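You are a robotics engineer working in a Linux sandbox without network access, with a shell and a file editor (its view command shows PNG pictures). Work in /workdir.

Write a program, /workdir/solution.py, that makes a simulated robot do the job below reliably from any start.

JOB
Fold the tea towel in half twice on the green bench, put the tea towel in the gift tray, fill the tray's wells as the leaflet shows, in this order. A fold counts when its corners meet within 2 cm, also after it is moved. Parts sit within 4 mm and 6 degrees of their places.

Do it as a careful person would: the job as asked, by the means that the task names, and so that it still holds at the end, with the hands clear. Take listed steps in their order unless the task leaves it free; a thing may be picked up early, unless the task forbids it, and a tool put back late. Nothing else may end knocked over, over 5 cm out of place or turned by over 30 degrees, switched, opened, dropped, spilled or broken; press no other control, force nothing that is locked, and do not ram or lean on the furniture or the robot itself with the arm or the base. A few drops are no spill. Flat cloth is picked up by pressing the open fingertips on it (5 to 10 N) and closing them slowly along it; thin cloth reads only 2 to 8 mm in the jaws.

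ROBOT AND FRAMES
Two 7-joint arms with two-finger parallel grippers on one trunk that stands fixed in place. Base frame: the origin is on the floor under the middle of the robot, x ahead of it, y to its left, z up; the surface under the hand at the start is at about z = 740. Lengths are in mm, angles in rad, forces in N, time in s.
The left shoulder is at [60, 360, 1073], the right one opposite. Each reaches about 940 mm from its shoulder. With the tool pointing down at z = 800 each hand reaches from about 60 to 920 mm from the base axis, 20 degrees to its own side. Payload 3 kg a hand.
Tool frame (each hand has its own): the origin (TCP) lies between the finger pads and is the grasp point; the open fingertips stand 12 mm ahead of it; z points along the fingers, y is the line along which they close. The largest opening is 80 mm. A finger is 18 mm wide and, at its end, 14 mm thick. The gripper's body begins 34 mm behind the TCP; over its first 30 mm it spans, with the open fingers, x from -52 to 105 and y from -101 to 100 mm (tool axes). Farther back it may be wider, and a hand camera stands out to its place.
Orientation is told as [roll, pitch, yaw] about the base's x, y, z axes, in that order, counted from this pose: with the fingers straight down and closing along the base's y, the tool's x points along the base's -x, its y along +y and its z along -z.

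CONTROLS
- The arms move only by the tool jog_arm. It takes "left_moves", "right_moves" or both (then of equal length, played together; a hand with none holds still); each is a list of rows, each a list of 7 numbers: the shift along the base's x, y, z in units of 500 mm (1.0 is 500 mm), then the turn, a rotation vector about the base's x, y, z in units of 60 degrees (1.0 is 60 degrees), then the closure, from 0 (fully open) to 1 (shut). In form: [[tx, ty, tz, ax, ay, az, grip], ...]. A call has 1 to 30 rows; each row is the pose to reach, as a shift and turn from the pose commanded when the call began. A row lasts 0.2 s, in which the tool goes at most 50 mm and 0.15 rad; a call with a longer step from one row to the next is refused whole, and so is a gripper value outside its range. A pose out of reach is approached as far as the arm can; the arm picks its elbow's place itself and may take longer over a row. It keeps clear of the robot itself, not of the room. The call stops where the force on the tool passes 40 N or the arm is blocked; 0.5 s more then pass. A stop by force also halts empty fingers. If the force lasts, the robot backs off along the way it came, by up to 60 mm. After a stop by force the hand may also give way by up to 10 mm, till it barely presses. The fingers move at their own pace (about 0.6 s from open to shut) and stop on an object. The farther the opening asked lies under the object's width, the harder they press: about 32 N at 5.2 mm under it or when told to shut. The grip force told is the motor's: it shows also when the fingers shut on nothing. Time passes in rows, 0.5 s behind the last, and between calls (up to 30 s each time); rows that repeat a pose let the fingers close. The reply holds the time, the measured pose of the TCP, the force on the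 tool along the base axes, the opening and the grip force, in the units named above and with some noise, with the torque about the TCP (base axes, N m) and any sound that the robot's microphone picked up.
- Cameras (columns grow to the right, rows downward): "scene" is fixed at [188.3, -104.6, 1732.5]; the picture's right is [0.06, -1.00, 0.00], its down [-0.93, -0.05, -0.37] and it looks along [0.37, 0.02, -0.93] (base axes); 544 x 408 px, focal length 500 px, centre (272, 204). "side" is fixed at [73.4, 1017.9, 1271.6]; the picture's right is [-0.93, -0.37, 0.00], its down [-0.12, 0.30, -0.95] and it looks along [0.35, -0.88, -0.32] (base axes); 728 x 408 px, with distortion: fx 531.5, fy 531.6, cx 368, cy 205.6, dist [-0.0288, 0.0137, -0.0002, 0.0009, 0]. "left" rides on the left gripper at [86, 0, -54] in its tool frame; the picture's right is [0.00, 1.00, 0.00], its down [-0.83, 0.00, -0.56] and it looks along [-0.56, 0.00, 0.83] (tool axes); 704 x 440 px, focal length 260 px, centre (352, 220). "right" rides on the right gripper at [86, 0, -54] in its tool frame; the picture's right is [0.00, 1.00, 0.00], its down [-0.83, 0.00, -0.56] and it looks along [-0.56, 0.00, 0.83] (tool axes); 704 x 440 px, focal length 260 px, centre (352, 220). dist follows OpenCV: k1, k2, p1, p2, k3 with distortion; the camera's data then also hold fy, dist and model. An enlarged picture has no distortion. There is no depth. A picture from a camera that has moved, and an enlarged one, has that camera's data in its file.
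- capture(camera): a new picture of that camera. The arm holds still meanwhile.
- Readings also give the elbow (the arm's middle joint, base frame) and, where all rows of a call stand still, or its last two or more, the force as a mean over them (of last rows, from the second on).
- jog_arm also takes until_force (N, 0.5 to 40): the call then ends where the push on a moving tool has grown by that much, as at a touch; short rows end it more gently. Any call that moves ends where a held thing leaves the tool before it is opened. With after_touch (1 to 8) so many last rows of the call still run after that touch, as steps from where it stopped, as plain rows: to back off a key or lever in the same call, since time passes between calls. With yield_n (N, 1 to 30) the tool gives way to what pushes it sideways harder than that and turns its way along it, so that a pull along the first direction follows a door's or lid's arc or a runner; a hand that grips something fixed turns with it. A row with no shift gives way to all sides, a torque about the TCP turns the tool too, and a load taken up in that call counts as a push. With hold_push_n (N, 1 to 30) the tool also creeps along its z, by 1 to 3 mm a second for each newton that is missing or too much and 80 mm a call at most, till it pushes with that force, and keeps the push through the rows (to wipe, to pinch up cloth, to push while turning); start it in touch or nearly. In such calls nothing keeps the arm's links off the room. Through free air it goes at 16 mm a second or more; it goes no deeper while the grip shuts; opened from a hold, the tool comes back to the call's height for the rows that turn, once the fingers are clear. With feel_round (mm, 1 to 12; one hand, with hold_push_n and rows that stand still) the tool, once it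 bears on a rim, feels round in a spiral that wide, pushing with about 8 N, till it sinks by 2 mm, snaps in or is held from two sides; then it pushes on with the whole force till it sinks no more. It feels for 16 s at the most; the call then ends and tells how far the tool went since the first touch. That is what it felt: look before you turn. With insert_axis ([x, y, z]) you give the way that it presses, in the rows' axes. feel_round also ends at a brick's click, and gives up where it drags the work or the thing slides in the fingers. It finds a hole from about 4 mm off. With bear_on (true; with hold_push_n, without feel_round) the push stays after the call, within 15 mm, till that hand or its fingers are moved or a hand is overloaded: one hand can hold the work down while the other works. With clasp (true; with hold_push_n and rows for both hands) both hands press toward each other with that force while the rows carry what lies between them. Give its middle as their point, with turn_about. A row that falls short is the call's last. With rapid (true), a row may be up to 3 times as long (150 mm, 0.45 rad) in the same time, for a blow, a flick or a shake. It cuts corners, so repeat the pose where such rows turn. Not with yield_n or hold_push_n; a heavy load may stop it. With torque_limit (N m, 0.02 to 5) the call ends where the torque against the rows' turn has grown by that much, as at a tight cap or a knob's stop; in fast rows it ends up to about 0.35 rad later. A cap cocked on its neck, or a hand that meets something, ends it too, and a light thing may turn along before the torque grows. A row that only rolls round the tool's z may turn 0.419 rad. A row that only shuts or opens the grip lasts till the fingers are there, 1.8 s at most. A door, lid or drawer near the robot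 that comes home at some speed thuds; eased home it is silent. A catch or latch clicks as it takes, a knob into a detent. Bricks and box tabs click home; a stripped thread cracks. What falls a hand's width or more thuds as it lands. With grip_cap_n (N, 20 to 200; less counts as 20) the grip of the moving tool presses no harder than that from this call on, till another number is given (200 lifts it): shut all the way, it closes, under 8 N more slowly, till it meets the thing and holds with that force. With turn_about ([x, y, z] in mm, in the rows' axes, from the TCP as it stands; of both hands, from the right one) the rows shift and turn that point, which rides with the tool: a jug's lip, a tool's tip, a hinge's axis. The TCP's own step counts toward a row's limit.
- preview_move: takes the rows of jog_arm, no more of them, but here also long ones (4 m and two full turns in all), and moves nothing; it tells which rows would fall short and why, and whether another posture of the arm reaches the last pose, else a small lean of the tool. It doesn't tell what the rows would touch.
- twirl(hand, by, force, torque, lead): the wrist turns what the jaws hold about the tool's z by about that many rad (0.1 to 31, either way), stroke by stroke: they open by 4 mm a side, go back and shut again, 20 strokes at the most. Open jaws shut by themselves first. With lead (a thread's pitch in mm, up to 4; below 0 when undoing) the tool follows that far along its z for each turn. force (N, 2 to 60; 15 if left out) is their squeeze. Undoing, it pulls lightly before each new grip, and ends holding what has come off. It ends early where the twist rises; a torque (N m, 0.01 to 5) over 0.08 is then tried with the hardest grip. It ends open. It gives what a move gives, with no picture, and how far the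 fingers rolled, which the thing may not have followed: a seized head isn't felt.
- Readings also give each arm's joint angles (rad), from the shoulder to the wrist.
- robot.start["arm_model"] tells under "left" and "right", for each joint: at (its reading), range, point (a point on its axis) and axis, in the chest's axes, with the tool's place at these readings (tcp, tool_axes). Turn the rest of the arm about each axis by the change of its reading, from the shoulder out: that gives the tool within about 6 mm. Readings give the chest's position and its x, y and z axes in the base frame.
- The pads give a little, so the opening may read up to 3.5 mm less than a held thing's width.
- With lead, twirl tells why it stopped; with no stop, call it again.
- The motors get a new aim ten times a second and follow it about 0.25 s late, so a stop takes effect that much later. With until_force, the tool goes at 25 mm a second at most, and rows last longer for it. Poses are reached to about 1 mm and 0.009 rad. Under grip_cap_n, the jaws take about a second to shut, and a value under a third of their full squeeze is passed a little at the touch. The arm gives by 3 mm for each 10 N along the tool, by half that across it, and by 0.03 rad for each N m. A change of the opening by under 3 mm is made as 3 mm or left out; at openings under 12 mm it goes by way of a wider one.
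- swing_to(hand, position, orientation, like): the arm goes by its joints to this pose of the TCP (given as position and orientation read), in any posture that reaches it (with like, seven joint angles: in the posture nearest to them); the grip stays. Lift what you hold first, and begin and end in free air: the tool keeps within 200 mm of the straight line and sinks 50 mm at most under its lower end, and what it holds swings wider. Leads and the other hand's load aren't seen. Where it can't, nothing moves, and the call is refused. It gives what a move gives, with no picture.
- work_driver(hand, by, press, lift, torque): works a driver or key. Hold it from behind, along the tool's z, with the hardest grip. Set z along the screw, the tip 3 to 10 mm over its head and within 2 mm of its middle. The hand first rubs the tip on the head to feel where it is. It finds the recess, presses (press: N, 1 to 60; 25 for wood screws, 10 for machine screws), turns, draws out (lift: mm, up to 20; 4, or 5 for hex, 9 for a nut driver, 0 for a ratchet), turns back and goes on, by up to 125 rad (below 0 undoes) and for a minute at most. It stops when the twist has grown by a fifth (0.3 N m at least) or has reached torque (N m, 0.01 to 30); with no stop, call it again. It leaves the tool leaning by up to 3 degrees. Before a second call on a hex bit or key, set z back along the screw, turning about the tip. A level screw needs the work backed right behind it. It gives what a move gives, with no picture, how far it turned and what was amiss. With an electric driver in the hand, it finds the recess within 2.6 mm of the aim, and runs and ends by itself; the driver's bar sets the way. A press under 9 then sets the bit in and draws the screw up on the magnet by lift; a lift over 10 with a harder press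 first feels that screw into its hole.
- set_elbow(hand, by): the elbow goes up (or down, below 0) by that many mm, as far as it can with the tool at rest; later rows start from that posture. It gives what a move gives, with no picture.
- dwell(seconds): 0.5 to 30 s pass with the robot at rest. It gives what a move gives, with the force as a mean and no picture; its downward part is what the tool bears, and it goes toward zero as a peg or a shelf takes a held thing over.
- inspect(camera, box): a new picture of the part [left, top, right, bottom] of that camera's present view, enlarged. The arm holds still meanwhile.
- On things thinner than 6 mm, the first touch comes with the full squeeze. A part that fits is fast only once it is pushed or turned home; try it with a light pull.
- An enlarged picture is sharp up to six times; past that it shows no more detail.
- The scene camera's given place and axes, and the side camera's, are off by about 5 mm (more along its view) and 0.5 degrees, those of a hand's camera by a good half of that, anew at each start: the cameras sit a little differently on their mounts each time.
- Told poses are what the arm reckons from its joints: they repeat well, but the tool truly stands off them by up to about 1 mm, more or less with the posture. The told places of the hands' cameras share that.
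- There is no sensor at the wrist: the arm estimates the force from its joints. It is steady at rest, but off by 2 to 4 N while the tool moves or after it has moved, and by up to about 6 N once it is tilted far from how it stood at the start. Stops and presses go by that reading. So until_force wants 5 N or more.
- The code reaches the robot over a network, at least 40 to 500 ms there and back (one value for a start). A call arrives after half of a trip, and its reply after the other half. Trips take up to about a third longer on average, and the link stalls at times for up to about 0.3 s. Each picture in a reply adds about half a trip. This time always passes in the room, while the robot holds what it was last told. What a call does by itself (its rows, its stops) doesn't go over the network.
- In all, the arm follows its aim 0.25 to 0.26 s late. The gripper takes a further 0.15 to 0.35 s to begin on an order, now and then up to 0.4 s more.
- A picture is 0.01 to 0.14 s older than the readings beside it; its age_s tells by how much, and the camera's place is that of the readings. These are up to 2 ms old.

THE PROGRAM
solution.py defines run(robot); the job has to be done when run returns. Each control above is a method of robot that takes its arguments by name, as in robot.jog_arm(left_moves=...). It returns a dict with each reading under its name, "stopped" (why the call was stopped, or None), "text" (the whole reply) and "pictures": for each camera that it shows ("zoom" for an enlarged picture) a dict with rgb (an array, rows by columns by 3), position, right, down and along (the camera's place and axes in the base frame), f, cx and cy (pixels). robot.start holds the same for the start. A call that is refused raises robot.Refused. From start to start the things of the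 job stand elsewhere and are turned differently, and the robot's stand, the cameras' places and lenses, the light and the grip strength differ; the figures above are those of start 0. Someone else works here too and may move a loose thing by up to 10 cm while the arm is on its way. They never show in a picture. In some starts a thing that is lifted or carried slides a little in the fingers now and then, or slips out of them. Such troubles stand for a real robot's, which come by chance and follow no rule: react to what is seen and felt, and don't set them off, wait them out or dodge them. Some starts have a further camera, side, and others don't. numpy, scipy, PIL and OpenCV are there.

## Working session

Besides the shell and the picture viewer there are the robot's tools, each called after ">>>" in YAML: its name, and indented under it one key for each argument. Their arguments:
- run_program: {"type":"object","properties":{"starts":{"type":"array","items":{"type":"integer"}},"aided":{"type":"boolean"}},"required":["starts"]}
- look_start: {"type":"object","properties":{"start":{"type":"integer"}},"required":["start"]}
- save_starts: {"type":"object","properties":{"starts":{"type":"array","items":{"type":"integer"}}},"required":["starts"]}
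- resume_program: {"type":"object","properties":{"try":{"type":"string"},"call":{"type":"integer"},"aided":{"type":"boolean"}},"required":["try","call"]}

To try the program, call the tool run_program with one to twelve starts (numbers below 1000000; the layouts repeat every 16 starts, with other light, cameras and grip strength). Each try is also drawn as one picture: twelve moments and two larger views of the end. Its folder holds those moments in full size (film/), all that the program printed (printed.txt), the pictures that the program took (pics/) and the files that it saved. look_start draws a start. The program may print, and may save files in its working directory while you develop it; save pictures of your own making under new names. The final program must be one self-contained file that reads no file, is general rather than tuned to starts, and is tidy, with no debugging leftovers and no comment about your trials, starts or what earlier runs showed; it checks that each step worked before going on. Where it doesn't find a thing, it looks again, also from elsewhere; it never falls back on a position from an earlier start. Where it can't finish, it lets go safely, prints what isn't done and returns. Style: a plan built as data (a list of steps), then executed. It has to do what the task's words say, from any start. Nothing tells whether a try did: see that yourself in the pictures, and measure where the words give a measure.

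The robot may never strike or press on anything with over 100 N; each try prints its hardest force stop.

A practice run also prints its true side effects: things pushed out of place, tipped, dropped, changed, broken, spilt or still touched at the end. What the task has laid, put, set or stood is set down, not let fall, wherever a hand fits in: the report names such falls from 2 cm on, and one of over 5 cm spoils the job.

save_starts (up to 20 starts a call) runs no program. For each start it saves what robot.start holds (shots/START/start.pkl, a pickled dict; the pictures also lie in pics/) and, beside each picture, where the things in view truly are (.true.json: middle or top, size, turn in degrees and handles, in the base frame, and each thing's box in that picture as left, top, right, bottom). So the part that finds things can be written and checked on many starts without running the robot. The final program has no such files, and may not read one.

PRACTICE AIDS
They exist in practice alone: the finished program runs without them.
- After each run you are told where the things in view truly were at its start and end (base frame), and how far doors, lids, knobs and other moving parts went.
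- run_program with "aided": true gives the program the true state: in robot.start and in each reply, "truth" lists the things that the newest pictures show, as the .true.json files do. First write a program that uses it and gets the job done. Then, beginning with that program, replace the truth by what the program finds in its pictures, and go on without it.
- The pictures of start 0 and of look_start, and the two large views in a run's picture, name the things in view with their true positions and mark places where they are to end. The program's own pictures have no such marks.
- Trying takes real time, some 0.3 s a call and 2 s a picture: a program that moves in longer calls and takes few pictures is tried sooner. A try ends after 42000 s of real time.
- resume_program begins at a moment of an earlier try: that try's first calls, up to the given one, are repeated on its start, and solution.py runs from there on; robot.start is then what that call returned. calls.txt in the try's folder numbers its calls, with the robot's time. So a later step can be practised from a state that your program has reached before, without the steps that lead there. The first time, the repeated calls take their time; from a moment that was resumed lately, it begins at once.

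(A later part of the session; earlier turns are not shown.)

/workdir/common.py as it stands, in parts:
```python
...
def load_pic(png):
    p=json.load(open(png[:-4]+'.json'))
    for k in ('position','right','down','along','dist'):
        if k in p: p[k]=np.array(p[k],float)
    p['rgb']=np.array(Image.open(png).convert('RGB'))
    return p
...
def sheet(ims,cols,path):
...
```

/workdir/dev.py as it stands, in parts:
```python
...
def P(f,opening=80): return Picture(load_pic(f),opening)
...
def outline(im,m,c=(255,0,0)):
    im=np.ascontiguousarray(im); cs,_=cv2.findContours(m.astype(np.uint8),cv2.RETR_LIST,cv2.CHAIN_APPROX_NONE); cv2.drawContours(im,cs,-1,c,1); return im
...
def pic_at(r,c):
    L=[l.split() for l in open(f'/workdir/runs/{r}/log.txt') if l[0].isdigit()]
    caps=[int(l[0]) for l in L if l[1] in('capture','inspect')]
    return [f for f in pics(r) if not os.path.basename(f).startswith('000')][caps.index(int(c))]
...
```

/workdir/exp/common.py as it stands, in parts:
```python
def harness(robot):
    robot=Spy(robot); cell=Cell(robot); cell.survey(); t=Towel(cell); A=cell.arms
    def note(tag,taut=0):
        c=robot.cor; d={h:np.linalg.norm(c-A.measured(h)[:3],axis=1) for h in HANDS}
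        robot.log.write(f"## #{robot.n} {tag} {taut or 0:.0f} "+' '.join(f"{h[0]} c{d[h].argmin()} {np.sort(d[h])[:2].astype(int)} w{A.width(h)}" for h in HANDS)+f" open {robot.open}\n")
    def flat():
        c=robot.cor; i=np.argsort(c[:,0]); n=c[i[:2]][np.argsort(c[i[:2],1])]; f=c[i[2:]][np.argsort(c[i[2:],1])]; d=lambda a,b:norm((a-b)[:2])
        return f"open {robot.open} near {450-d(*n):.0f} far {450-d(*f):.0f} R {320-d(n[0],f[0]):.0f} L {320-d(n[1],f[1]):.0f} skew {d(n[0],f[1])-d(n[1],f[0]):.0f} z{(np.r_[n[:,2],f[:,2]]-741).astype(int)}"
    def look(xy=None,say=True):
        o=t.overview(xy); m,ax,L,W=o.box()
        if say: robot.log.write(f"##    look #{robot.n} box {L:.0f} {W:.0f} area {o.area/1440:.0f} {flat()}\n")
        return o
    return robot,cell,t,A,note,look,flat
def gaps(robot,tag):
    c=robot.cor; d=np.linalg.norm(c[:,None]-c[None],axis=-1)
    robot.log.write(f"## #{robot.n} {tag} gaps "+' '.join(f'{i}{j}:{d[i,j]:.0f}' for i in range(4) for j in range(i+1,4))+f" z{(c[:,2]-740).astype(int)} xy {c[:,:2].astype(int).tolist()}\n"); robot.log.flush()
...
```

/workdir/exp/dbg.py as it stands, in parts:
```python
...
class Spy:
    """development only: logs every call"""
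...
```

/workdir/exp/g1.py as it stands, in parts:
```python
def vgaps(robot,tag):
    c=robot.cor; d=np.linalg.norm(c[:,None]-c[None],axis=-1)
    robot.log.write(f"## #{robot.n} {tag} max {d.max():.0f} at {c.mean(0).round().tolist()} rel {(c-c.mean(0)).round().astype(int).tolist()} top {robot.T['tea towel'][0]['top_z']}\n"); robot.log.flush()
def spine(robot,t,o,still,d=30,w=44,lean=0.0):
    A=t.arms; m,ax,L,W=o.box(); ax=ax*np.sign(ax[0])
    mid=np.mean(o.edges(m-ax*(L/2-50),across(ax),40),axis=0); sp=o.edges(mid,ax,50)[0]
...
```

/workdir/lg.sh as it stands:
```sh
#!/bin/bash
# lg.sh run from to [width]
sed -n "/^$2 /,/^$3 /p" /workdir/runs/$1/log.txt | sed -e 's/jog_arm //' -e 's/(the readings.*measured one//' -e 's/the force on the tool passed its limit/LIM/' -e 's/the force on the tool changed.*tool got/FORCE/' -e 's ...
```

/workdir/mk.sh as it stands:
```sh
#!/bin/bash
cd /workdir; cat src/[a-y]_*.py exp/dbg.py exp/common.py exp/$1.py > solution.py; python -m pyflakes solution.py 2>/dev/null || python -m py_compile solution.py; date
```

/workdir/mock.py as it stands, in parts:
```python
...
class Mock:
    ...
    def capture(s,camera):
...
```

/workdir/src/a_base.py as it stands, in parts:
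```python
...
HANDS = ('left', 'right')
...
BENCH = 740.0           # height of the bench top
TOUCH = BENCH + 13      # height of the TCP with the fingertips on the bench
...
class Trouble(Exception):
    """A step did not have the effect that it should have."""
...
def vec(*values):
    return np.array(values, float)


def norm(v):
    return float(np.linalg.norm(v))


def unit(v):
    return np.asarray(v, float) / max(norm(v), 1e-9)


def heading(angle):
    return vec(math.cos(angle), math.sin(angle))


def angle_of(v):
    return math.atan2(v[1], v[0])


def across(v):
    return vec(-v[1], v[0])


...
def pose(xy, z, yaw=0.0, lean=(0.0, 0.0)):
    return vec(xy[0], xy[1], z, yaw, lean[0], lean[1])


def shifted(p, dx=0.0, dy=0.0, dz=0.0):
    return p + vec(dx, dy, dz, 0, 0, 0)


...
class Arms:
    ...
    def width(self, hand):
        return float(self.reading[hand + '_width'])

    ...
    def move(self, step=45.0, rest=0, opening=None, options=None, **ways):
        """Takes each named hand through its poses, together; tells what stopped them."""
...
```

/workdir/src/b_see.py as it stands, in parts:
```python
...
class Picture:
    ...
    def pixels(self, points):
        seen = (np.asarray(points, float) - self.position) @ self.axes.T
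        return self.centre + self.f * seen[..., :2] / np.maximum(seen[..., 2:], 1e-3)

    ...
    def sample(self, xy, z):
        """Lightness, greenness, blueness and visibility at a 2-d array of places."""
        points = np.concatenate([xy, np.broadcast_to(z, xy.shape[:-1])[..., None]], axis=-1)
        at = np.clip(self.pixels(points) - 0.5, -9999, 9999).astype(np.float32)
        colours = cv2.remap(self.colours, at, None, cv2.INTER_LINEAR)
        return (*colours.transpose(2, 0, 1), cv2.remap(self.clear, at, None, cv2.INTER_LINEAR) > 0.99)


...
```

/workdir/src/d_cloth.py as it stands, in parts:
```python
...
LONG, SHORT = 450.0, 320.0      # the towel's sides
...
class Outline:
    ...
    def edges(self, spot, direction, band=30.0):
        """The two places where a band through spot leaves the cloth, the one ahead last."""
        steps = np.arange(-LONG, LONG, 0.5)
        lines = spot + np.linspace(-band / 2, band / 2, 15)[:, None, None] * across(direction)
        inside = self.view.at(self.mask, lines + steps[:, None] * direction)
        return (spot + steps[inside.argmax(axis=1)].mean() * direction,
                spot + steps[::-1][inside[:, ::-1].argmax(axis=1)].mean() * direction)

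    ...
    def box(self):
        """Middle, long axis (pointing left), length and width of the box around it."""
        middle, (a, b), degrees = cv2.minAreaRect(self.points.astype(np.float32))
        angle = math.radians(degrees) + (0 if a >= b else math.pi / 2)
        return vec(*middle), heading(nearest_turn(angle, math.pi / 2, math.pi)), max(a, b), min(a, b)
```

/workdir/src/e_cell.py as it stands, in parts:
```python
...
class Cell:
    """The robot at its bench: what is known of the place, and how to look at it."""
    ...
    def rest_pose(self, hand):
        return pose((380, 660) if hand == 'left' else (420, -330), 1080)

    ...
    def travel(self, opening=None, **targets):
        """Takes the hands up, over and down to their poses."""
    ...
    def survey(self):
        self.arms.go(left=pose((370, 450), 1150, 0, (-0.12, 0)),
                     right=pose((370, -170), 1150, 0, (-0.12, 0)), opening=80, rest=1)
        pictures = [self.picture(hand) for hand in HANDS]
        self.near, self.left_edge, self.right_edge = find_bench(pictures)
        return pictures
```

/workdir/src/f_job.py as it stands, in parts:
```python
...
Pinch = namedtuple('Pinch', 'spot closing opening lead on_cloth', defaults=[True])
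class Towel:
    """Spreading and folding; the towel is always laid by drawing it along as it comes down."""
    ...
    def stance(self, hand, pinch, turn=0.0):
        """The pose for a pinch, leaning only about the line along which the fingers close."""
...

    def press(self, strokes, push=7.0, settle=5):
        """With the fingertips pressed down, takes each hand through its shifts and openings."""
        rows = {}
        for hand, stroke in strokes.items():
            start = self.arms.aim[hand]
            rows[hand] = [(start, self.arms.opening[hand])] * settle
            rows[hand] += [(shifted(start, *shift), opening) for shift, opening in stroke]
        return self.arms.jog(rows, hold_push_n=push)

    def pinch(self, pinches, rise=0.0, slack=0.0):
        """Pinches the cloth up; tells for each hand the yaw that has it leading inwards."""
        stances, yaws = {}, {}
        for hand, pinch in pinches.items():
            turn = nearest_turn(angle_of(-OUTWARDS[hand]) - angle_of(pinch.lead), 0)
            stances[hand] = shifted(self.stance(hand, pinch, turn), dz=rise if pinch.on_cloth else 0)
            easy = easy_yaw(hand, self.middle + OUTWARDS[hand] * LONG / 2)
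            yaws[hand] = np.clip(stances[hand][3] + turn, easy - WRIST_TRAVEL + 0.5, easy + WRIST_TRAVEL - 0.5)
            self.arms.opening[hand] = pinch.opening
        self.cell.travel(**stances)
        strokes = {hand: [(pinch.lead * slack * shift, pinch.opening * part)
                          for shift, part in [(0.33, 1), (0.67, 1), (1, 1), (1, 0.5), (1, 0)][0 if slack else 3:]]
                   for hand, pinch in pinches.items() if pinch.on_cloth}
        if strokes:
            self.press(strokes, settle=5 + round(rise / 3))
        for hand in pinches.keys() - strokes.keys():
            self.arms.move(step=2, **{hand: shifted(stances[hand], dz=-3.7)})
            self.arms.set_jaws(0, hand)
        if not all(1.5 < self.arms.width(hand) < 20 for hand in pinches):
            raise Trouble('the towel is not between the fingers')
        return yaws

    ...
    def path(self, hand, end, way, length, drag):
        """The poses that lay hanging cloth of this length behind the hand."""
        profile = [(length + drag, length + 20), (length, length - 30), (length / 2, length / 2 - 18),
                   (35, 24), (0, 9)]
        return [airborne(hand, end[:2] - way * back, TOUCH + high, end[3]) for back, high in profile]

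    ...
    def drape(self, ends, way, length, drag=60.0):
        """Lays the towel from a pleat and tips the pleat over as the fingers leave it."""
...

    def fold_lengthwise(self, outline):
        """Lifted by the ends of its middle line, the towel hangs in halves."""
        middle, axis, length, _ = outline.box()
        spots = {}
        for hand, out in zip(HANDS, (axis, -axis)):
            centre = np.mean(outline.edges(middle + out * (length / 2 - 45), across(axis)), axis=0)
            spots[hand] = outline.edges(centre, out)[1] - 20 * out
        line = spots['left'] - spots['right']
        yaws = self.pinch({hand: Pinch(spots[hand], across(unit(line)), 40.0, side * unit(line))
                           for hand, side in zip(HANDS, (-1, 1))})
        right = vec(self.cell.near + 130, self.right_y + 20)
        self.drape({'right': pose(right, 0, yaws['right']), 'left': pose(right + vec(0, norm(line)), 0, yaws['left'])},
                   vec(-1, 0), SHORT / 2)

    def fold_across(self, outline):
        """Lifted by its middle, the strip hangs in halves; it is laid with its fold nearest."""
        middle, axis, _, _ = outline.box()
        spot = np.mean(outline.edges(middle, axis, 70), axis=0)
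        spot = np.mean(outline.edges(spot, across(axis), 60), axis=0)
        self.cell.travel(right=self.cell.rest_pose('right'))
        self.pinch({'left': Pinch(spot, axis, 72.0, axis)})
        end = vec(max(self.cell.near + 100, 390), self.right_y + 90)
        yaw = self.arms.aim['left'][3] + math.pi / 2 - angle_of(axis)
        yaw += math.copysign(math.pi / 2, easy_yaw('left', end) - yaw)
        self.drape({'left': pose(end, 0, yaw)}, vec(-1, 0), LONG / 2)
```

>>> resume_program:
  try: "030_start22"
  call: 24
  aided: true

```text
start 22: the program crashed; ended at 102 s after 29 calls; force stops 0; side effects: gt towel is still touched; picture: runs/032_start22/film.png
truly, at the start (base frame, mm): tea towel middle [489.0, 156.0, 758.0], its own corners [[401.0, 120.0, 741.0], [460.0, 44.0, 741.0], [519.0, 269.0, 741.0], [532.0, 320.0, 741.0]], 28% lying open; green bench top [695.0, -50.0, 740.0], turned 90.0 degrees; gift tray top [500.0, -293.0, 744.0], turned 90.0 degrees; copper cup middle [791.0, -47.0, 770.0], turned 67.0 degrees; copper cup middle [595.0, -81.0, 770.0], turned 21.0 degrees; tea tin middle [729.0, -365.0, 775.0], turned -179.0 degrees; pocket flask middle [743.0, -196.0, 820.0], turned 31.0 degrees; gift tray middle [500.0, -330.0, 757.0], turned -90.0 degrees
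truly, at the end (base frame, mm): tea towel middle [447.0, 292.0, 745.0], its own corners [[629.0, 163.0, 741.0], [384.0, 42.0, 761.0], [565.0, 410.0, 744.0], [437.0, 566.0, 743.0]], 57% lying open; green bench top [695.0, -50.0, 740.0], turned 90.0 degrees; gift tray top [500.0, -293.0, 744.0], turned 90.0 degrees; copper cup middle [791.0, -47.0, 770.0], turned 67.0 degrees; copper cup middle [595.0, -81.0, 770.0], turned 21.0 degrees; tea tin middle [729.0, -365.0, 775.0], turned -179.0 degrees; pocket flask middle [743.0, -196.0, 820.0], turned 31.0 degrees; gift tray middle [500.0, -330.0, 757.0], turned -90.0 degrees
Traceback (most recent call last):
  File "solution.py", line 1059, in run
    t.fold_lengthwise(o); o=look(); gaps(robot,'fold1'); A.move(right=shifted(A.aim['right'],dz=5)); gaps(robot,'RESUME')
    ~~~~~~~~~~~~~~~~~^^^
  File "solution.py", line 786, in fold_lengthwise
    yaws = self.pinch({hand: Pinch(spots[hand], across(unit(line)), 40.0, side * unit(line))
  File "solution.py", line 635, in pinch
    raise Trouble('the towel is not between the fingers')
<run_path>.Trouble: the towel is not between the fingers
```

```bash
cd /workdir && head -12 runs/032_start22/log.txt | cut -c1-200; grep '^##' runs/032_start22/log.txt | cut -c1-200;  echo; head -4 runs/031_start22/log.txt | cut -c1-200; echo; head -3 runs/030_start22/log.txt | cut -c1-200; wc -l runs/03[012]_start22/calls.txt; sed -n '99,102p;122,136p' runs/030_start22/calls.txt
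```

```text
0 start harness t=50  | l [398 548 811] F[0 0 -1] w79.8 | r [399 58 762] F[0 -1 1] w2.0
      [649 176 741] [406 30 778] [585 421 744] [439 574 751] open 0.59 top 784.0
1 jog_arm harness>survey t=54  | l [370 449 1150] F[1 1 -0] w79.8 | r [370 -170 1150] F[-2 -0 1] w79.8
      [645 164 741] [364 26 764] [582 409 744] [435 561 751] open 0.6 top 770.0
2 capture harness>survey
3 capture harness>survey
4 jog_arm survey>travel t=56  | l [380 660 1079] F[0 0 -0] w79.8 | r [370 -170 1150] F[-1 0 -0] w79.8
5 jog_arm survey>travel t=62  | l [380 660 1079] F[0 0 0] w79.8 | r [445 -455 1110] F[-1 1 1] w79.8
6 jog_arm survey>travel t=64  | l [380 659 1079] F[0 -0 0] w79.8 | r [462 -520 1100] F[0 -2 0] w79.8
7 capture survey
8 jog_arm survey>travel t=66  | l [380 660 1079] F[-0 -0 -0] w79.8 | r [462 -300 1100] F[-1 -1 1] w79.8
9 capture survey
## mount [0.53819, -0.13557, 1.92564, 0.00479, 0.00413, -0.00158] tray [ 502. -293.] [ 1.0000000e+00 -1.2246468e-16]
##    look #25 box 549 276 area 62 open 0.6 near -90 far 197 R 7 L 109 skew -8 z[23 10  0  3]
## #27 pressed [0.0, 2.2] gaps 01:274 02:255 03:446 12:410 13:527 23:202 z[ 1 21  4  3] xy [[629, 163], [384, 42], [565, 410], [437, 566]]

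0 start harness t=256  | l [448 285 1108] F[0 0 -0] w79.8 | r [419 -332 1078] F[-0 -0 0] w80.1
      [371 51 748] [689 64 741] [682 512 741] [363 502 741] open 0.97 top 749.0
1 jog_arm harness>survey t=258  | l [370 450 1150] F[0 -0 0] w79.8 | r [371 -170 1151] F[-0 0 -0] w80.1
2 capture harness>survey

0 start harness t=256  | l [448 285 1108] F[0 0 -0] w79.8 | r [419 -332 1078] F[-0 -0 0] w80.1
      [371 51 748] [689 64 741] [682 512 741] [363 502 741] open 0.97 top 749.0
1 jog_arm harness>survey t=258  | l [370 450 1150] F[0 -0 0] w79.8 | r [371 -170 1151] F[-0 0 -0] w80.1
 161 runs/030_start22/calls.txt
 153 runs/031_start22/calls.txt
  53 runs/032_start22/calls.txt
 367 total
99 251.7 s jog_arm
100 255.5 s jog_arm
101 257.5 s jog_arm
102 257.6 s capture
122 292.3 s jog_arm
123 292.4 s capture
124 297.5 s jog_arm
125 297.6 s capture
126 302.8 s jog_arm
127 314.4 s jog_arm
128 317.0 s jog_arm
129 320.1 s jog_arm
130 321.3 s jog_arm
131 323.0 s jog_arm
132 327.2 s jog_arm
133 327.4 s capture
134 328.3 s jog_arm
135 331.9 s jog_arm
136 336.5 s jog_arm
```

>>> resume_program:
  try: "030_start22"
  call: 124
  aided: true

```text
start 22: the program ran to its end; ended at 480 s after 73 calls; force stops 0; side effects: none; picture: runs/033_start22/film.png
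truly, at the start (base frame, mm): tea towel middle [489.0, 156.0, 758.0], its own corners [[401.0, 120.0, 741.0], [460.0, 44.0, 741.0], [519.0, 269.0, 741.0], [532.0, 320.0, 741.0]], 28% lying open; green bench top [695.0, -50.0, 740.0], turned 90.0 degrees; gift tray top [500.0, -293.0, 744.0], turned 90.0 degrees; copper cup middle [791.0, -47.0, 770.0], turned 67.0 degrees; copper cup middle [595.0, -81.0, 770.0], turned 21.0 degrees; tea tin middle [729.0, -365.0, 775.0], turned -179.0 degrees; pocket flask middle [743.0, -196.0, 820.0], turned 31.0 degrees; gift tray middle [500.0, -330.0, 757.0], turned -90.0 degrees
truly, at the end (base frame, mm): tea towel middle [554.0, -280.0, 760.0], its own corners [[647.0, -155.0, 757.0], [616.0, -382.0, 745.0], [613.0, -391.0, 750.0], [691.0, -239.0, 741.0]], 29% lying open; green bench top [695.0, -50.0, 740.0], turned 90.0 degrees; gift tray top [500.0, -293.0, 744.0], turned 90.0 degrees; copper cup middle [791.0, -47.0, 770.0], turned 67.0 degrees; copper cup middle [595.0, -81.0, 770.0], turned 21.0 degrees; tea tin middle [729.0, -365.0, 775.0], turned -179.0 degrees; pocket flask middle [743.0, -196.0, 820.0], turned 31.0 degrees; gift tray middle [500.0, -330.0, 757.0], turned -90.0 degrees
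```

```bash
cd /workdir; grep '^##' runs/033_start22/log.txt | cut -c1-220; cp -r runs/033_start22 data/
```

```text
## mount [0.56693, -0.60155, 0.94897, 0.00672, 0.00436, -0.00164] tray [ 502. -293.] [ 1.0000000e+00 -1.2246468e-16]
##    look #25 box 461 324 area 101 open 0.97 near -1 far 2 R 2 L 1 skew 10 z[7 0 0 0]
## #27 pressed [1.7, 2.8] gaps 01:286 02:532 03:456 12:454 13:528 23:259 z[6 1 2 1] xy [[388, 52], [673, 69], [638, 522], [379, 508]]
##    look #35 box 472 171 area 53 open 0.51 near -20 far 15 R 301 L 286 skew 1 z[0 2 7 5]
## #35 fold1 gaps 01:20 02:470 03:453 12:452 13:435 23:35 z[1 8 3 6] xy [[602, 51], [608, 69], [589, 521], [619, 504]]
## #36 RESUME gaps 01:20 02:470 03:453 12:452 13:435 23:35 z[1 8 3 6] xy [[602, 51], [608, 69], [589, 521], [619, 504]]
## #39 pressed [3.9] gaps 01:21 02:395 03:411 12:376 13:391 23:16 z[1 8 6 4] xy [[603, 75], [609, 94], [622, 470], [626, 485]]
## #46 fold2 max 44 at [628.0, 69.0, 742.0] rel [[11, 9, -1], [-25, 4, -1], [-5, -17, 0], [19, 5, 2]] top 769.0
## #47 RESUME max 44 at [628.0, 69.0, 742.0] rel [[11, 9, -1], [-25, 4, -1], [-5, -17, 0], [19, 5, 2]] top 769.0
## #48 spine still1 d30 w44 box 254 176 sp [409. 152.] max 44 at [628.0, 69.0, 742.0] rel [[11, 9, -1], [-25, 4, -1], [-5, -17, 0], [19, 5, 2]] top 769.0
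## #49   pinched w2.2 z755.5 max 43 at [632.0, 71.0, 742.0] rel [[12, 8, -1], [-24, 3, -1], [-6, -17, 0], [18, 5, 2]] top 771.0
## #55 relaid max 133 at [670.0, 134.0, 742.0] rel [[28, 59, -2], [-34, -45, -2], [-26, -62, 4], [32, 49, 0]] top 791.0
## #56 spine still0 d30 w44 box 292 204 sp [431. 158.] max 133 at [670.0, 134.0, 742.0] rel [[29, 58, -1], [-33, -45, -1], [-27, -62, 4], [32, 49, -1]] top 793.0
## #57   pinched w2.2 z754.5 max 146 at [660.0, 139.0, 744.0] rel [[34, 62, 0], [-36, -51, -4], [-32, -68, 6], [35, 58, -2]] top 791.0
## #63 relaid max 186 at [660.0, 158.0, 743.0] rel [[5, 92, 4], [-17, -76, -2], [-16, -93, 0], [27, 78, -2]] top 795.0
## #64 spine still1 d30 w44 box 262 193 sp [430. 150.] max 186 at [660.0, 158.0, 743.0] rel [[5, 92, 4], [-17, -76, -2], [-16, -93, 0], [27, 78, -2]] top 795.0
## #65   pinched w2.2 z754.0 max 188 at [662.0, 158.0, 743.0] rel [[3, 92, 3], [-16, -76, -2], [-14, -94, 0], [27, 78, -2]] top 794.0
## #66 hang max 202 at [596.0, 161.0, 772.0] rel [[-65, 87, -26], [-49, -48, 28], [-8, -83, 28], [121, 43, -31]] top 1024.0
## #67 over max 241 at [672.0, -259.0, 770.0] rel [[-16, 121, -30], [-34, -103, 28], [-3, -112, 32], [52, 94, -30]] top 1024.0
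## #68 down max 224 at [668.0, -254.0, 746.0] rel [[-22, 118, -3], [-22, -100, 2], [-10, -106, 5], [52, 89, -5]] top 976.0
## #69 laid max 238 at [642.0, -292.0, 748.0] rel [[5, 136, 9], [-26, -90, -3], [-29, -98, 2], [49, 52, -7]] top 807.0
## #73 in tray max 239 at [642.0, -292.0, 748.0] rel [[5, 137, 9], [-26, -90, -3], [-29, -99, 2], [49, 53, -7]] top 807.0
```

```bash
cd /workdir && cat > raw.py <<'E'
# raw.py cols scale run:call,call ...
from dev import *
cols=int(sys.argv[1]); sc=float(sys.argv[2]); ims=[]
for a in sys.argv[3:]:
    r,cs=a.split(':')
    for c in cs.split(','):
        im=load_pic(pic_at(r,c))['rgb'][...,:3]; im=cv2.resize(np.clip(im*1.25,0,255).astype(np.uint8),None,fx=sc,fy=sc,interpolation=cv2.INTER_AREA); cv2.putText(im,r+' #'+c,(3,14),0,0.45,(255,255,0)); ims.append(im)
sheet(ims,cols,'v/a.png')
E
./lg.sh 033_start22 25 56 | grep -v '^##' | cut -c1-170; python raw.py 2 0.8 033_start22:25,28,29,35,40,46
```

```text
25 capture look>overview>outline
26 fold_lengthwise>pinch>travel t=346  | l [526 487 758] F[-2 0 1] w39.8 | r [532 74 758] F[0 -1 -3] w40.0
27 pinch>press>press t=357  | l [526 487 754] F[-2 -1 8] w1.7 | r [532 76 754] F[0 0 6] w2.8
      [388 52 746] [673 69 741] [638 522 742] [379 508 741] open 0.88 top 762.0
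28 capture fold_lengthwise>pinch>press
29 capture fold_lengthwise>pinch>press
30 fold_lengthwise>drape>lift t=360  | l [681 491 933] F[-1 -0 -0] w1.7 | r [682 77 931] F[-2 -0 0] w2.8
      [674 49 774] [689 70 773] [680 522 803] [672 501 761] open 0.12 top 933.0
31 fold_lengthwise>drape t=363  | l [461 491 770] F[-1 0 0] w1.7 | r [461 77 769] F[-1 -1 -1] w2.8
      [603 50 741] [608 68 748] [587 522 741] [619 504 746] open 0.5 top 772.0
32 fold_lengthwise>drape>set_jaws t=364  | l [461 491 770] F[-1 0 0] w39.8 | r [462 77 768] F[-1 -0 -1] w39.8
      [602 51 741] [608 69 748] [589 521 743] [619 504 746] open 0.51 top 757.0
33 fold_lengthwise>drape t=366  | l [411 491 840] F[-1 0 -1] w39.8 | r [412 77 838] F[-3 -2 -1] w39.8
34 look>overview>travel t=370  | l [379 661 1080] F[-0 1 -2] w39.8 | r [427 187 1104] F[-1 -1 1] w39.8
35 capture look>overview>outline
36  t=372  | l [380 660 1080] F[-0 1 -2] w39.8 | r [428 187 1110] F[-2 -0 -0] w39.8
37 fold_across>travel t=375  | l [380 660 1080] F[0 0 -1] w39.8 | r [419 -331 1078] F[-1 -1 -1] w39.8
38 fold_across>pinch>travel t=380  | l [539 285 758] F[-0 -1 -0] w71.7 | r [420 -331 1078] F[-2 -3 -0] w39.8
39 pinch>press>press t=388  | l [540 286 754] F[-2 -0 7] w3.9 | r [419 -331 1078] F[-1 -3 -1] w39.8
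      [603 75 741] [609 94 748] [622 470 746] [626 485 744] open 0.44 top 788.0
40 capture fold_across>pinch>press
41 fold_across>drape>lift t=392  | l [716 148 998] F[-1 0 -2] w3.4 | r [419 -331 1078] F[-1 -1 -2] w39.8
      [709 81 770] [698 79 795] [748 59 798] [730 78 769] open 0.07 top 1013.0
42 fold_across>drape t=396  | l [431 149 770] F[-1 0 0] w3.4 | r [420 -331 1078] F[0 -1 -1] w39.8
      [639 78 741] [603 73 741] [622 52 742] [647 74 744] open 0.24 top 793.0
43 fold_across>drape>set_jaws t=397  | l [431 148 770] F[-0 -0 0] w40.6 | r [419 -331 1078] F[-0 -1 -0] w39.8
44 fold_across>drape t=399  | l [381 148 840] F[-0 -1 -1] w40.6 | r [420 -331 1078] F[-1 -2 -0] w39.8
45 look>overview>travel t=403  | l [380 660 1080] F[-1 -0 0] w40.6 | r [408 147 1104] F[-1 -2 -0] w39.8
46 capture look>overview>outline
47  t=404  | l [380 660 1080] F[-1 -0 0] w40.6 | r [408 147 1110] F[-2 -3 -1] w39.8
48 spine>travel t=409  | l [380 660 1080] F[0 0 -0] w40.6 | r [417 150 760] F[-1 -2 0] w43.7
49 spine>press t=413  | l [380 660 1080] F[0 0 0] w40.6 | r [434 150 756] F[-2 0 7] w2.2
      [644 79 741] [608 74 741] [627 54 742] [651 76 744] open 0.25 top 771.0
50 drape>lift t=417  | l [380 660 1080] F[-1 0 0] w40.6 | r [718 147 997] F[-2 1 -1] w2.2
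      [702 153 741] [737 116 766] [752 110 767] [703 145 744] open 0.08 top 1002.0
51 drape t=420  | l [380 660 1080] F[0 0 -0] w40.6 | r [433 147 770] F[-0 1 -0] w2.2
      [699 193 741] [637 89 741] [643 72 746] [702 183 742] open 0.29 top 792.0
52 drape>set_jaws t=421  | l [380 660 1080] F[0 0 -0] w40.6 | r [433 147 769] F[0 0 -1] w40.3
53 drape t=423  | l [380 660 1080] F[-0 -1 0] w40.6 | r [383 147 839] F[-1 -1 -1] w40.3
54 look>overview>travel t=427  | l [379 660 1080] F[0 -0 -1] w40.6 | r [409 147 1106] F[-1 0 -0] w40.3
55 capture look>overview>outline
56 spine>travel t=432  | l [379 660 1080] F[0 -0 -0] w40.6 | r [440 157 761] F[-1 -1 0] w44.2
```

View /workdir/v/a.png

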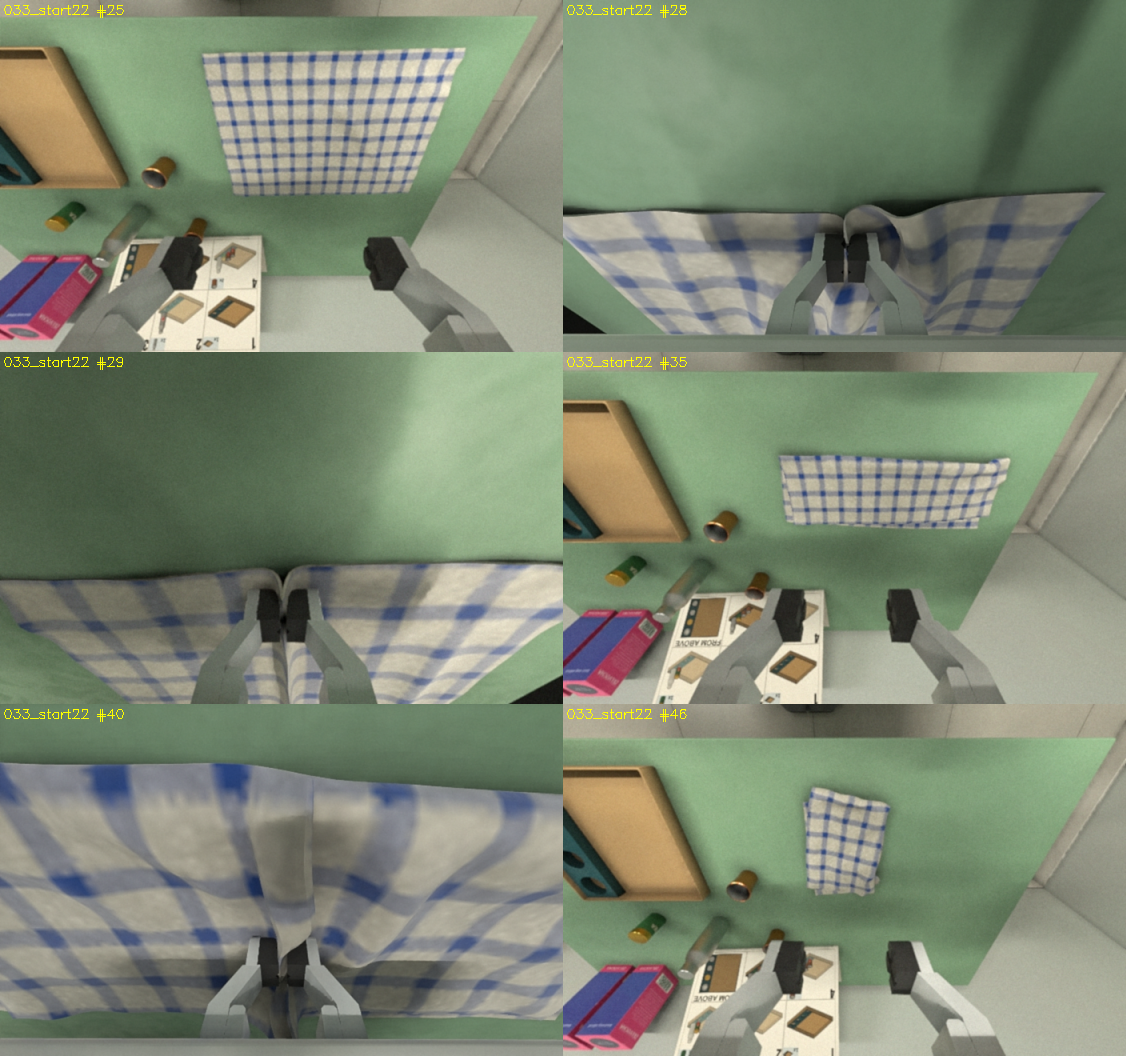

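```bash
cd /workdir && grep '^##' runs/031_start22/log.txt | cut -c1-170; grep 'press' runs/031_start22/log.txt | cut -c1-140 | head -8; cat runs/033_start22/printed.txt | head -20; grep '^##' runs/027_start22/log.txt | cut -c1-200
```

```text
## #7 off0 w40 in20 push7 rows2: R 16 -16 w2.8 asym -0.8 | L 17 -17 w2.8 asym -0.1 top 760.0
##     after open 0.97 near 5 far 6 R 1 L 3 skew 6 z[6 0 0 1]
## #13 off0 w40 in20 push7 rows2: R 17 -18 w2.8 asym 1.1 | L 17 -16 w2.8 asym 1.6 top 762.0
##     after open 0.96 near 5 far 8 R 3 L 2 skew 4 z[6 0 0 2]
## #19 off60 w30 in20 push7 rows2: R 1 -3 w0.0 asym -1.0 | L 4 -4 w0.0 asym -0.1 top 750.0
##     after open 0.97 near -2 far 9 R 4 L -0 skew 6 z[6 0 0 1]
## #25 off-60 w40 in40 push7 rows2: R 20 -13 w2.2 asym 4.7 | L 19 -15 w2.2 asym 2.6 top 757.0
##     after open 0.93 near 2 far -3 R 18 L 16 skew 4 z[5 0 0 1]
## #31 off30 w56 in25 push7 rows3: R 9 -15 w2.2 asym -4.1 | L 12 -12 w2.8 asym -0.6 top 757.0
##     after open 0.96 near 4 far 6 R 6 L 4 skew -1 z[6 0 0 0]
## #37 off-30 w40 in20 push7 rows8: R 15 -16 w2.5 asym 0.3 | L 16 -15 w2.5 asym 1.5 top 757.0
##     after open 0.94 near 9 far -3 R 17 L 16 skew 2 z[6 0 0 1]
## #43 off90 w40 in30 push12 rows2: R 3 -15 w2.5 asym -7.1 | L 1 -17 w2.2 asym -7.9 top 757.0
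##     after open 0.94 near 4 far -3 R 16 L 14 skew 3 z[6 0 0 1]
## #49 off0 w56 in30 push7 rows3: R 13 -13 w2.2 asym 1.5 | L 28 -27 w2.8 asym 2.3 top 770.0
##     after open 0.95 near 10 far -0 R 7 L 12 skew -3 z[7 0 0 3]
7 jog_arm press t=276  | l [523 487 754] F[-0 -0 8] w2.8 | r [530 78 754] F[-1 -4 7] w2.8
10 jog_arm press t=279  | l [524 486 754] F[2 0 5] w45.1 | r [532 78 754] F[0 -2 6] w45.4
13 jog_arm press t=288  | l [520 486 754] F[-2 -1 7] w2.8 | r [529 81 754] F[-0 1 7] w2.8
16 jog_arm press t=290  | l [520 486 754] F[0 -0 7] w45.1 | r [530 81 754] F[-1 -2 8] w45.1
19 jog_arm press t=300  | l [579 487 754] F[-0 -0 7] w0.0 | r [593 84 754] F[-1 -1 8] w0.0
22 jog_arm press t=303  | l [579 487 754] F[-1 -1 6] w35.8 | r [594 84 754] F[0 -1 7] w36.1
25 jog_arm press t=313  | l [469 467 754] F[-1 -1 6] w2.2 | r [472 100 754] F[0 -2 8] w2.2
28 jog_arm press t=315  | l [468 467 754] F[-1 -0 6] w45.9 | r [472 100 754] F[1 -2 6] w45.6
##    look #5 box 454 318 area 98 open 0.97 near -1 far 2 R 2 L 1 skew 10 z[7 0 0 0]
## box-truth [ 3.6 -0.8] L 454 W 318
## mount [-1.5920e+00 -2.9500e-02 -3.2973e+00 -5.3000e-03 -3.0000e-04  6.0000e-04]
## mount [1.0640e-01 1.7440e-01 1.4804e+00 2.5000e-03 2.3000e-03 5.0000e-04]
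##    look #26 box 455 320 area 99 open 0.97 near -1 far 2 R 2 L 1 skew 10 z[7 0 0 0]
## box-truth [-0.5 -2.1] L 455 W 320
##    look #34 box 459 167 area 50 open 0.49 near 347 far 443 R -109 L -32 skew 81 z[55  2  0  1]
## #34 fold1 gaps 01:116 02:434 03:433 12:352 13:349 23:7 z[56  3  2  1] xy [[571, -99], [519, -10], [611, 330], [604, 329]]
## #43 fold2 gaps 01:17 02:47 03:6 12:33 13:21 23:49 z[3 9 2 1] xy [[627, 50], [614, 59], [583, 66], [627, 44]]
```

```bash
cd /workdir && cat > tq.py <<'E'
from dev import *
def hems(p):
    # tool axes from told camera axes
    right,down,along=p.told[1:]; tx=-0.8253*down-0.5646*along; tz=-0.5646*down+0.8253*along
    tcp=p.told[0]-86*tx+54*tz; inw=unit(-tx[:2]); side=across(inw)
    a=np.arange(-45,80,1.0); b=np.arange(-190,190.1,1.0)
    xy=tcp[:2]+a[:,None,None]*inw+b[None,:,None]*side
    light,green,blue,seen=p.sample(xy,np.float64(BENCH+1.5))
    at=(p.pixels(np.dstack([xy,np.full(xy.shape[:2],741.5)]))-0.5).astype(np.float32)
    im=cv2.remap(np.ascontiguousarray(p.rgb),at,None,cv2.INTER_LINEAR)
    cloth=seen&(green<0.105)
    out=[]
    for lo,hi in((20,40),(40,60)):
        m=cloth[(a>=lo)&(a<hi)]
        out.append((np.median(b[m.argmax(1)]),np.median(b[::-1][m[:,::-1].argmax(1)])))
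    return out,outline(np.clip(im*1.3,0,255).astype(np.uint8),cloth),seen
ims=[]
for r,cs in (('031_start22',[8,9,14,15,50,51]),('033_start22',[28,29])):
    L=[l.split() for l in open(f'/workdir/data/{r}/log.txt') if l[0].isdigit()]
    caps=[int(l[0]) for l in L if l[1]=='capture']; fs=[f for f in sorted(glob.glob(f'data/{r}/pics/*.png')) if not os.path.basename(f).startswith('000')]
    for c in cs:
        o,im,seen=hems(P(fs[caps.index(c)],3)); print(r,c,o); im[~seen]//=2; ims.append(cv2.resize(im,None,fx=1.4,fy=1.4))
sheet(ims,2,'v/a.png')
E
python tq.py
```

```text
031_start22 8 [(np.float64(-134.0), np.float64(135.0)), (np.float64(-135.0), np.float64(136.0))]
031_start22 9 [(np.float64(-146.5), np.float64(151.0)), (np.float64(-147.0), np.float64(152.0))]
031_start22 14 [(np.float64(-133.0), np.float64(136.0)), (np.float64(-134.0), np.float64(136.0))]
031_start22 15 [(np.float64(-146.0), np.float64(149.0)), (np.float64(-147.0), np.float64(149.0))]
031_start22 50 [(np.float64(-120.0), np.float64(124.0)), (np.float64(-177.0), np.float64(125.0))]
031_start22 51 [(np.float64(-142.0), np.float64(144.0)), (np.float64(-144.0), np.float64(143.0))]
033_start22 28 [(np.float64(-137.0), np.float64(113.0)), (np.float64(-138.0), np.float64(116.0))]
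033_start22 29 [(np.float64(-149.0), np.float64(152.5)), (np.float64(-141.0), np.float64(152.0))]
```

View /workdir/v/a.png

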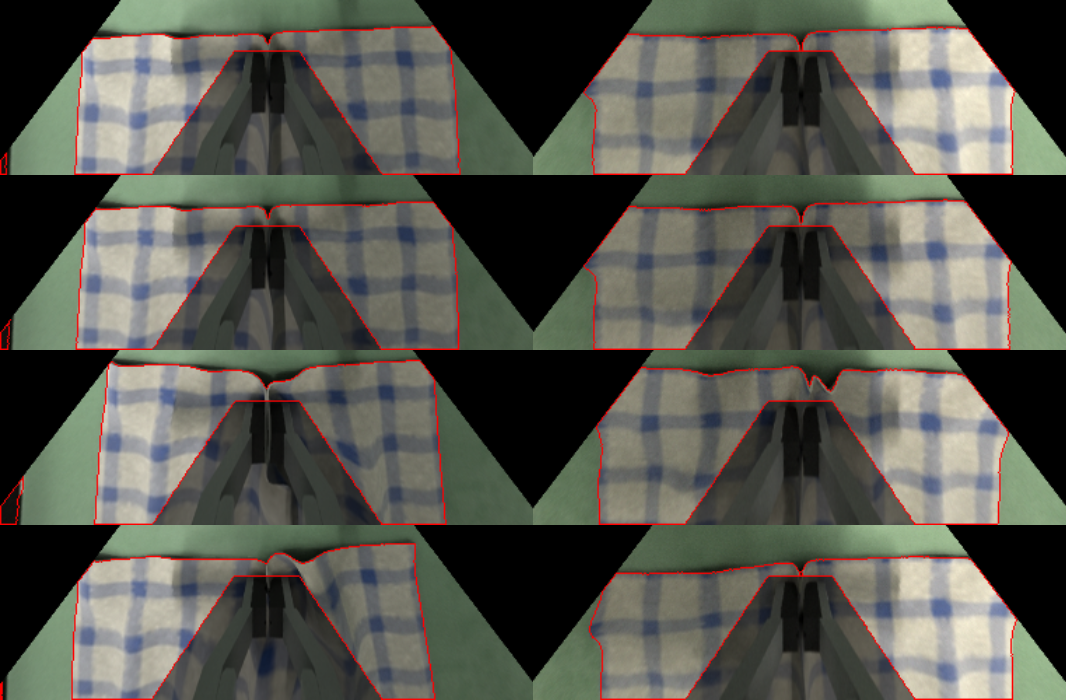

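```bash
cd /workdir && python - <<'E'
s=open('src/f_job.py').read()
s=s.replace("def press(self, strokes, push=7.0, settle=5):","def press(self, strokes, push=7.0, settle=3):")
s=s.replace("self.press(strokes, settle=5 + round(rise / 3))","self.press(strokes, settle=3 + round(rise / 3))")
i=s.index("    def fold_lengthwise(self, outline):"); j=s.index("    def fold_across(self, outline):")
s=s[:i]+'''    def hems(self, hand):
        """How far the towel reaches to either side of a hand that stands on one of its ends."""
        here = self.arms.aim[hand]
        ahead, aside = np.arange(35.0, 65.0), np.arange(70.0, 185.0, 0.5)
        picture, reaches = self.cell.picture(hand), []
        for side in across(heading(here[3])), -across(heading(here[3])):
            xy = here[:2] + ahead[:, None, None] * heading(here[3]) + aside[:, None] * side
            _, green, _, seen = picture.sample(xy, BENCH + 1.5)
            reaches.append(np.median(aside[np.argmax(seen & (green > 0.105), axis=1)]))
        return np.array(reaches)

    def unpinch(self, openings):
        """Strokes the pleats flat again and rises."""
        self.press({hand: [(vec(0, 0), opening / 2), (vec(0, 0), opening + 6)] for hand, opening in openings.items()})
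        self.arms.move(**{hand: shifted(self.arms.aim[hand], dz=50) for hand in openings})

    def fold_lengthwise(self, outline, inset=20):
        """Lifted by the ends of its middle line, the towel hangs in halves."""
        middle, axis, length, _ = outline.box()
        spots = {}
        for hand, out in zip(HANDS, (axis, -axis)):
            centre = np.mean(outline.edges(middle + out * (length / 2 - 45), across(axis)), axis=0)
            spots[hand] = outline.edges(centre, out)[1] - inset * out
        line = spots['left'] - spots['right']
        stances = {hand: pose(spots[hand], TOUCH + 5, angle_of(side * line)) for hand, side in zip(HANDS, (-1, 1))}
        self.cell.travel(opening=40, **stances)
        before = {hand: self.hems(hand) for hand in HANDS}
        self.press({hand: [(vec(0, 0), 20), (vec(0, 0), 0)] for hand in HANDS})
        drawn = np.array([before[hand] - self.hems(hand) for hand in HANDS])
        print(before, drawn)
        if drawn.min() < 8 or drawn.max() > 27 or np.ptp(drawn, axis=1).max() > 9:
            self.unpinch({hand: 40 for hand in HANDS})
            raise Trouble('the pleats for the first fold are lopsided')
        right = vec(self.cell.near + 130, self.right_y + 20)
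        self.drape({'right': pose(right, 0, math.pi / 2), 'left': pose(right + vec(0, norm(line)), 0, -math.pi / 2)},
                   vec(-1, 0), SHORT / 2)

'''+s[j:]
open('src/f_job.py','w').write(s)
s=open('exp/common.py').read()
s=s.replace("def harness(robot):\n    robot=Spy(robot); cell=Cell(robot); cell.survey(); t=Towel(cell)","""def harness(robot,quick=False):
    robot=Spy(robot); cell=Cell(robot)
    if quick: cell.near,cell.left_edge,cell.right_edge=330,590,-690; cell.mount['right']=vec(0.56693,-0.60155,0.94897,0.00672,0.00436,-0.00164)
    else: cell.survey()
    global print
    print=lambda *a:(robot.log.write(f'## #{robot.n} '+' '.join(str(x) for x in a).replace('\\n','').replace('array','')+'\\n'),robot.log.flush())
    np.set_printoptions(precision=1,suppress=True)
    t=Towel(cell)""")
s+='''def vgaps(robot,tag):
    c=robot.cor; d=np.linalg.norm(c[:,None]-c[None],axis=-1)
    robot.log.write(f"## #{robot.n} {tag} max {d.max():.0f} at {c.mean(0).round().tolist()} rel {(c-c.mean(0)).round().astype(int).tolist()} top {robot.T['tea towel'][0]['top_z']}\\n"); robot.log.flush()
'''
open('exp/common.py','w').write(s)
E
cat > exp/g2.py <<'E'
def run(robot):
    robot,cell,t,A,note,look,flat=harness(robot,True)
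    pr=t.press
    def press(strokes,**k):
        c=robot.cor.copy(); t0=A.reading['time']; r=pr(strokes,**k); print('press',[A.width(h) for h in strokes],round(A.reading['time']-t0,1),'s moved',(robot.cor-c).astype(int).tolist(),'top',robot.T['tea towel'][0]['top_z']); 
        if A.reading['time']-t0>6: print(A.reading['text'][:200])
        return r
    t.press=press
    for inset in (20,28,14):
        o=look()
        try: t.fold_lengthwise(o,inset); break
        except Trouble as e: print(e)
    o=look(); gaps(robot,'fold1'); cell.travel(right=cell.rest_pose('right')); gaps(robot,'RESUME')
    for s,w,push,d in ((0,40,7,80),(96,40,10,80),(-96,44,7,80),(0,44,10,80),(48,40,7,30),(-48,48,5,80),(0,72,7,80)):
        c=robot.cor[:,:2]; a=c[np.argsort(c[:,1])]; R,L=a[:2].mean(0),a[2:].mean(0); ax=unit(L-R); spot=(R+L)/2+s*ax+across(ax)*(160-d)
        A.opening['left']=w; st=t.stance('left',Pinch(spot,ax,w,ax)); cell.travel(left=shifted(st,dz=1)); print('TEST',s,w,push,d)
        t.press({'left':[(vec(0,0),w/2),(vec(0,0),0)]},push=push); robot.capture(camera='left')
        t.unpinch({'left':w})
    gaps(robot,'end')
E
./mk.sh g2
```

```text
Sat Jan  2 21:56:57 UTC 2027
```

>>> resume_program:
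  try: "030_start22"
  call: 124
  aided: true

```text
start 22: the program ran to its end; ended at 442 s after 60 calls; force stops 0; side effects: none; picture: runs/034_start22/film.png
truly, at the start (base frame, mm): tea towel middle [489.0, 156.0, 758.0], its own corners [[401.0, 120.0, 741.0], [460.0, 44.0, 741.0], [519.0, 269.0, 741.0], [532.0, 320.0, 741.0]], 28% lying open; green bench top [695.0, -50.0, 740.0], turned 90.0 degrees; gift tray top [500.0, -293.0, 744.0], turned 90.0 degrees; copper cup middle [791.0, -47.0, 770.0], turned 67.0 degrees; copper cup middle [595.0, -81.0, 770.0], turned 21.0 degrees; tea tin middle [729.0, -365.0, 775.0], turned -179.0 degrees; pocket flask middle [743.0, -196.0, 820.0], turned 31.0 degrees; gift tray middle [500.0, -330.0, 757.0], turned -90.0 degrees
truly, at the end (base frame, mm): tea towel middle [523.0, 297.0, 743.0], its own corners [[573.0, 72.0, 741.0], [572.0, 74.0, 744.0], [614.0, 507.0, 742.0], [607.0, 519.0, 743.0]], 48% lying open; green bench top [695.0, -50.0, 740.0], turned 90.0 degrees; gift tray top [500.0, -293.0, 744.0], turned 90.0 degrees; copper cup middle [791.0, -47.0, 770.0], turned 67.0 degrees; copper cup middle [595.0, -81.0, 770.0], turned 21.0 degrees; tea tin middle [729.0, -365.0, 775.0], turned -179.0 degrees; pocket flask middle [743.0, -196.0, 820.0], turned 31.0 degrees; gift tray middle [500.0, -330.0, 757.0], turned -90.0 degrees
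```

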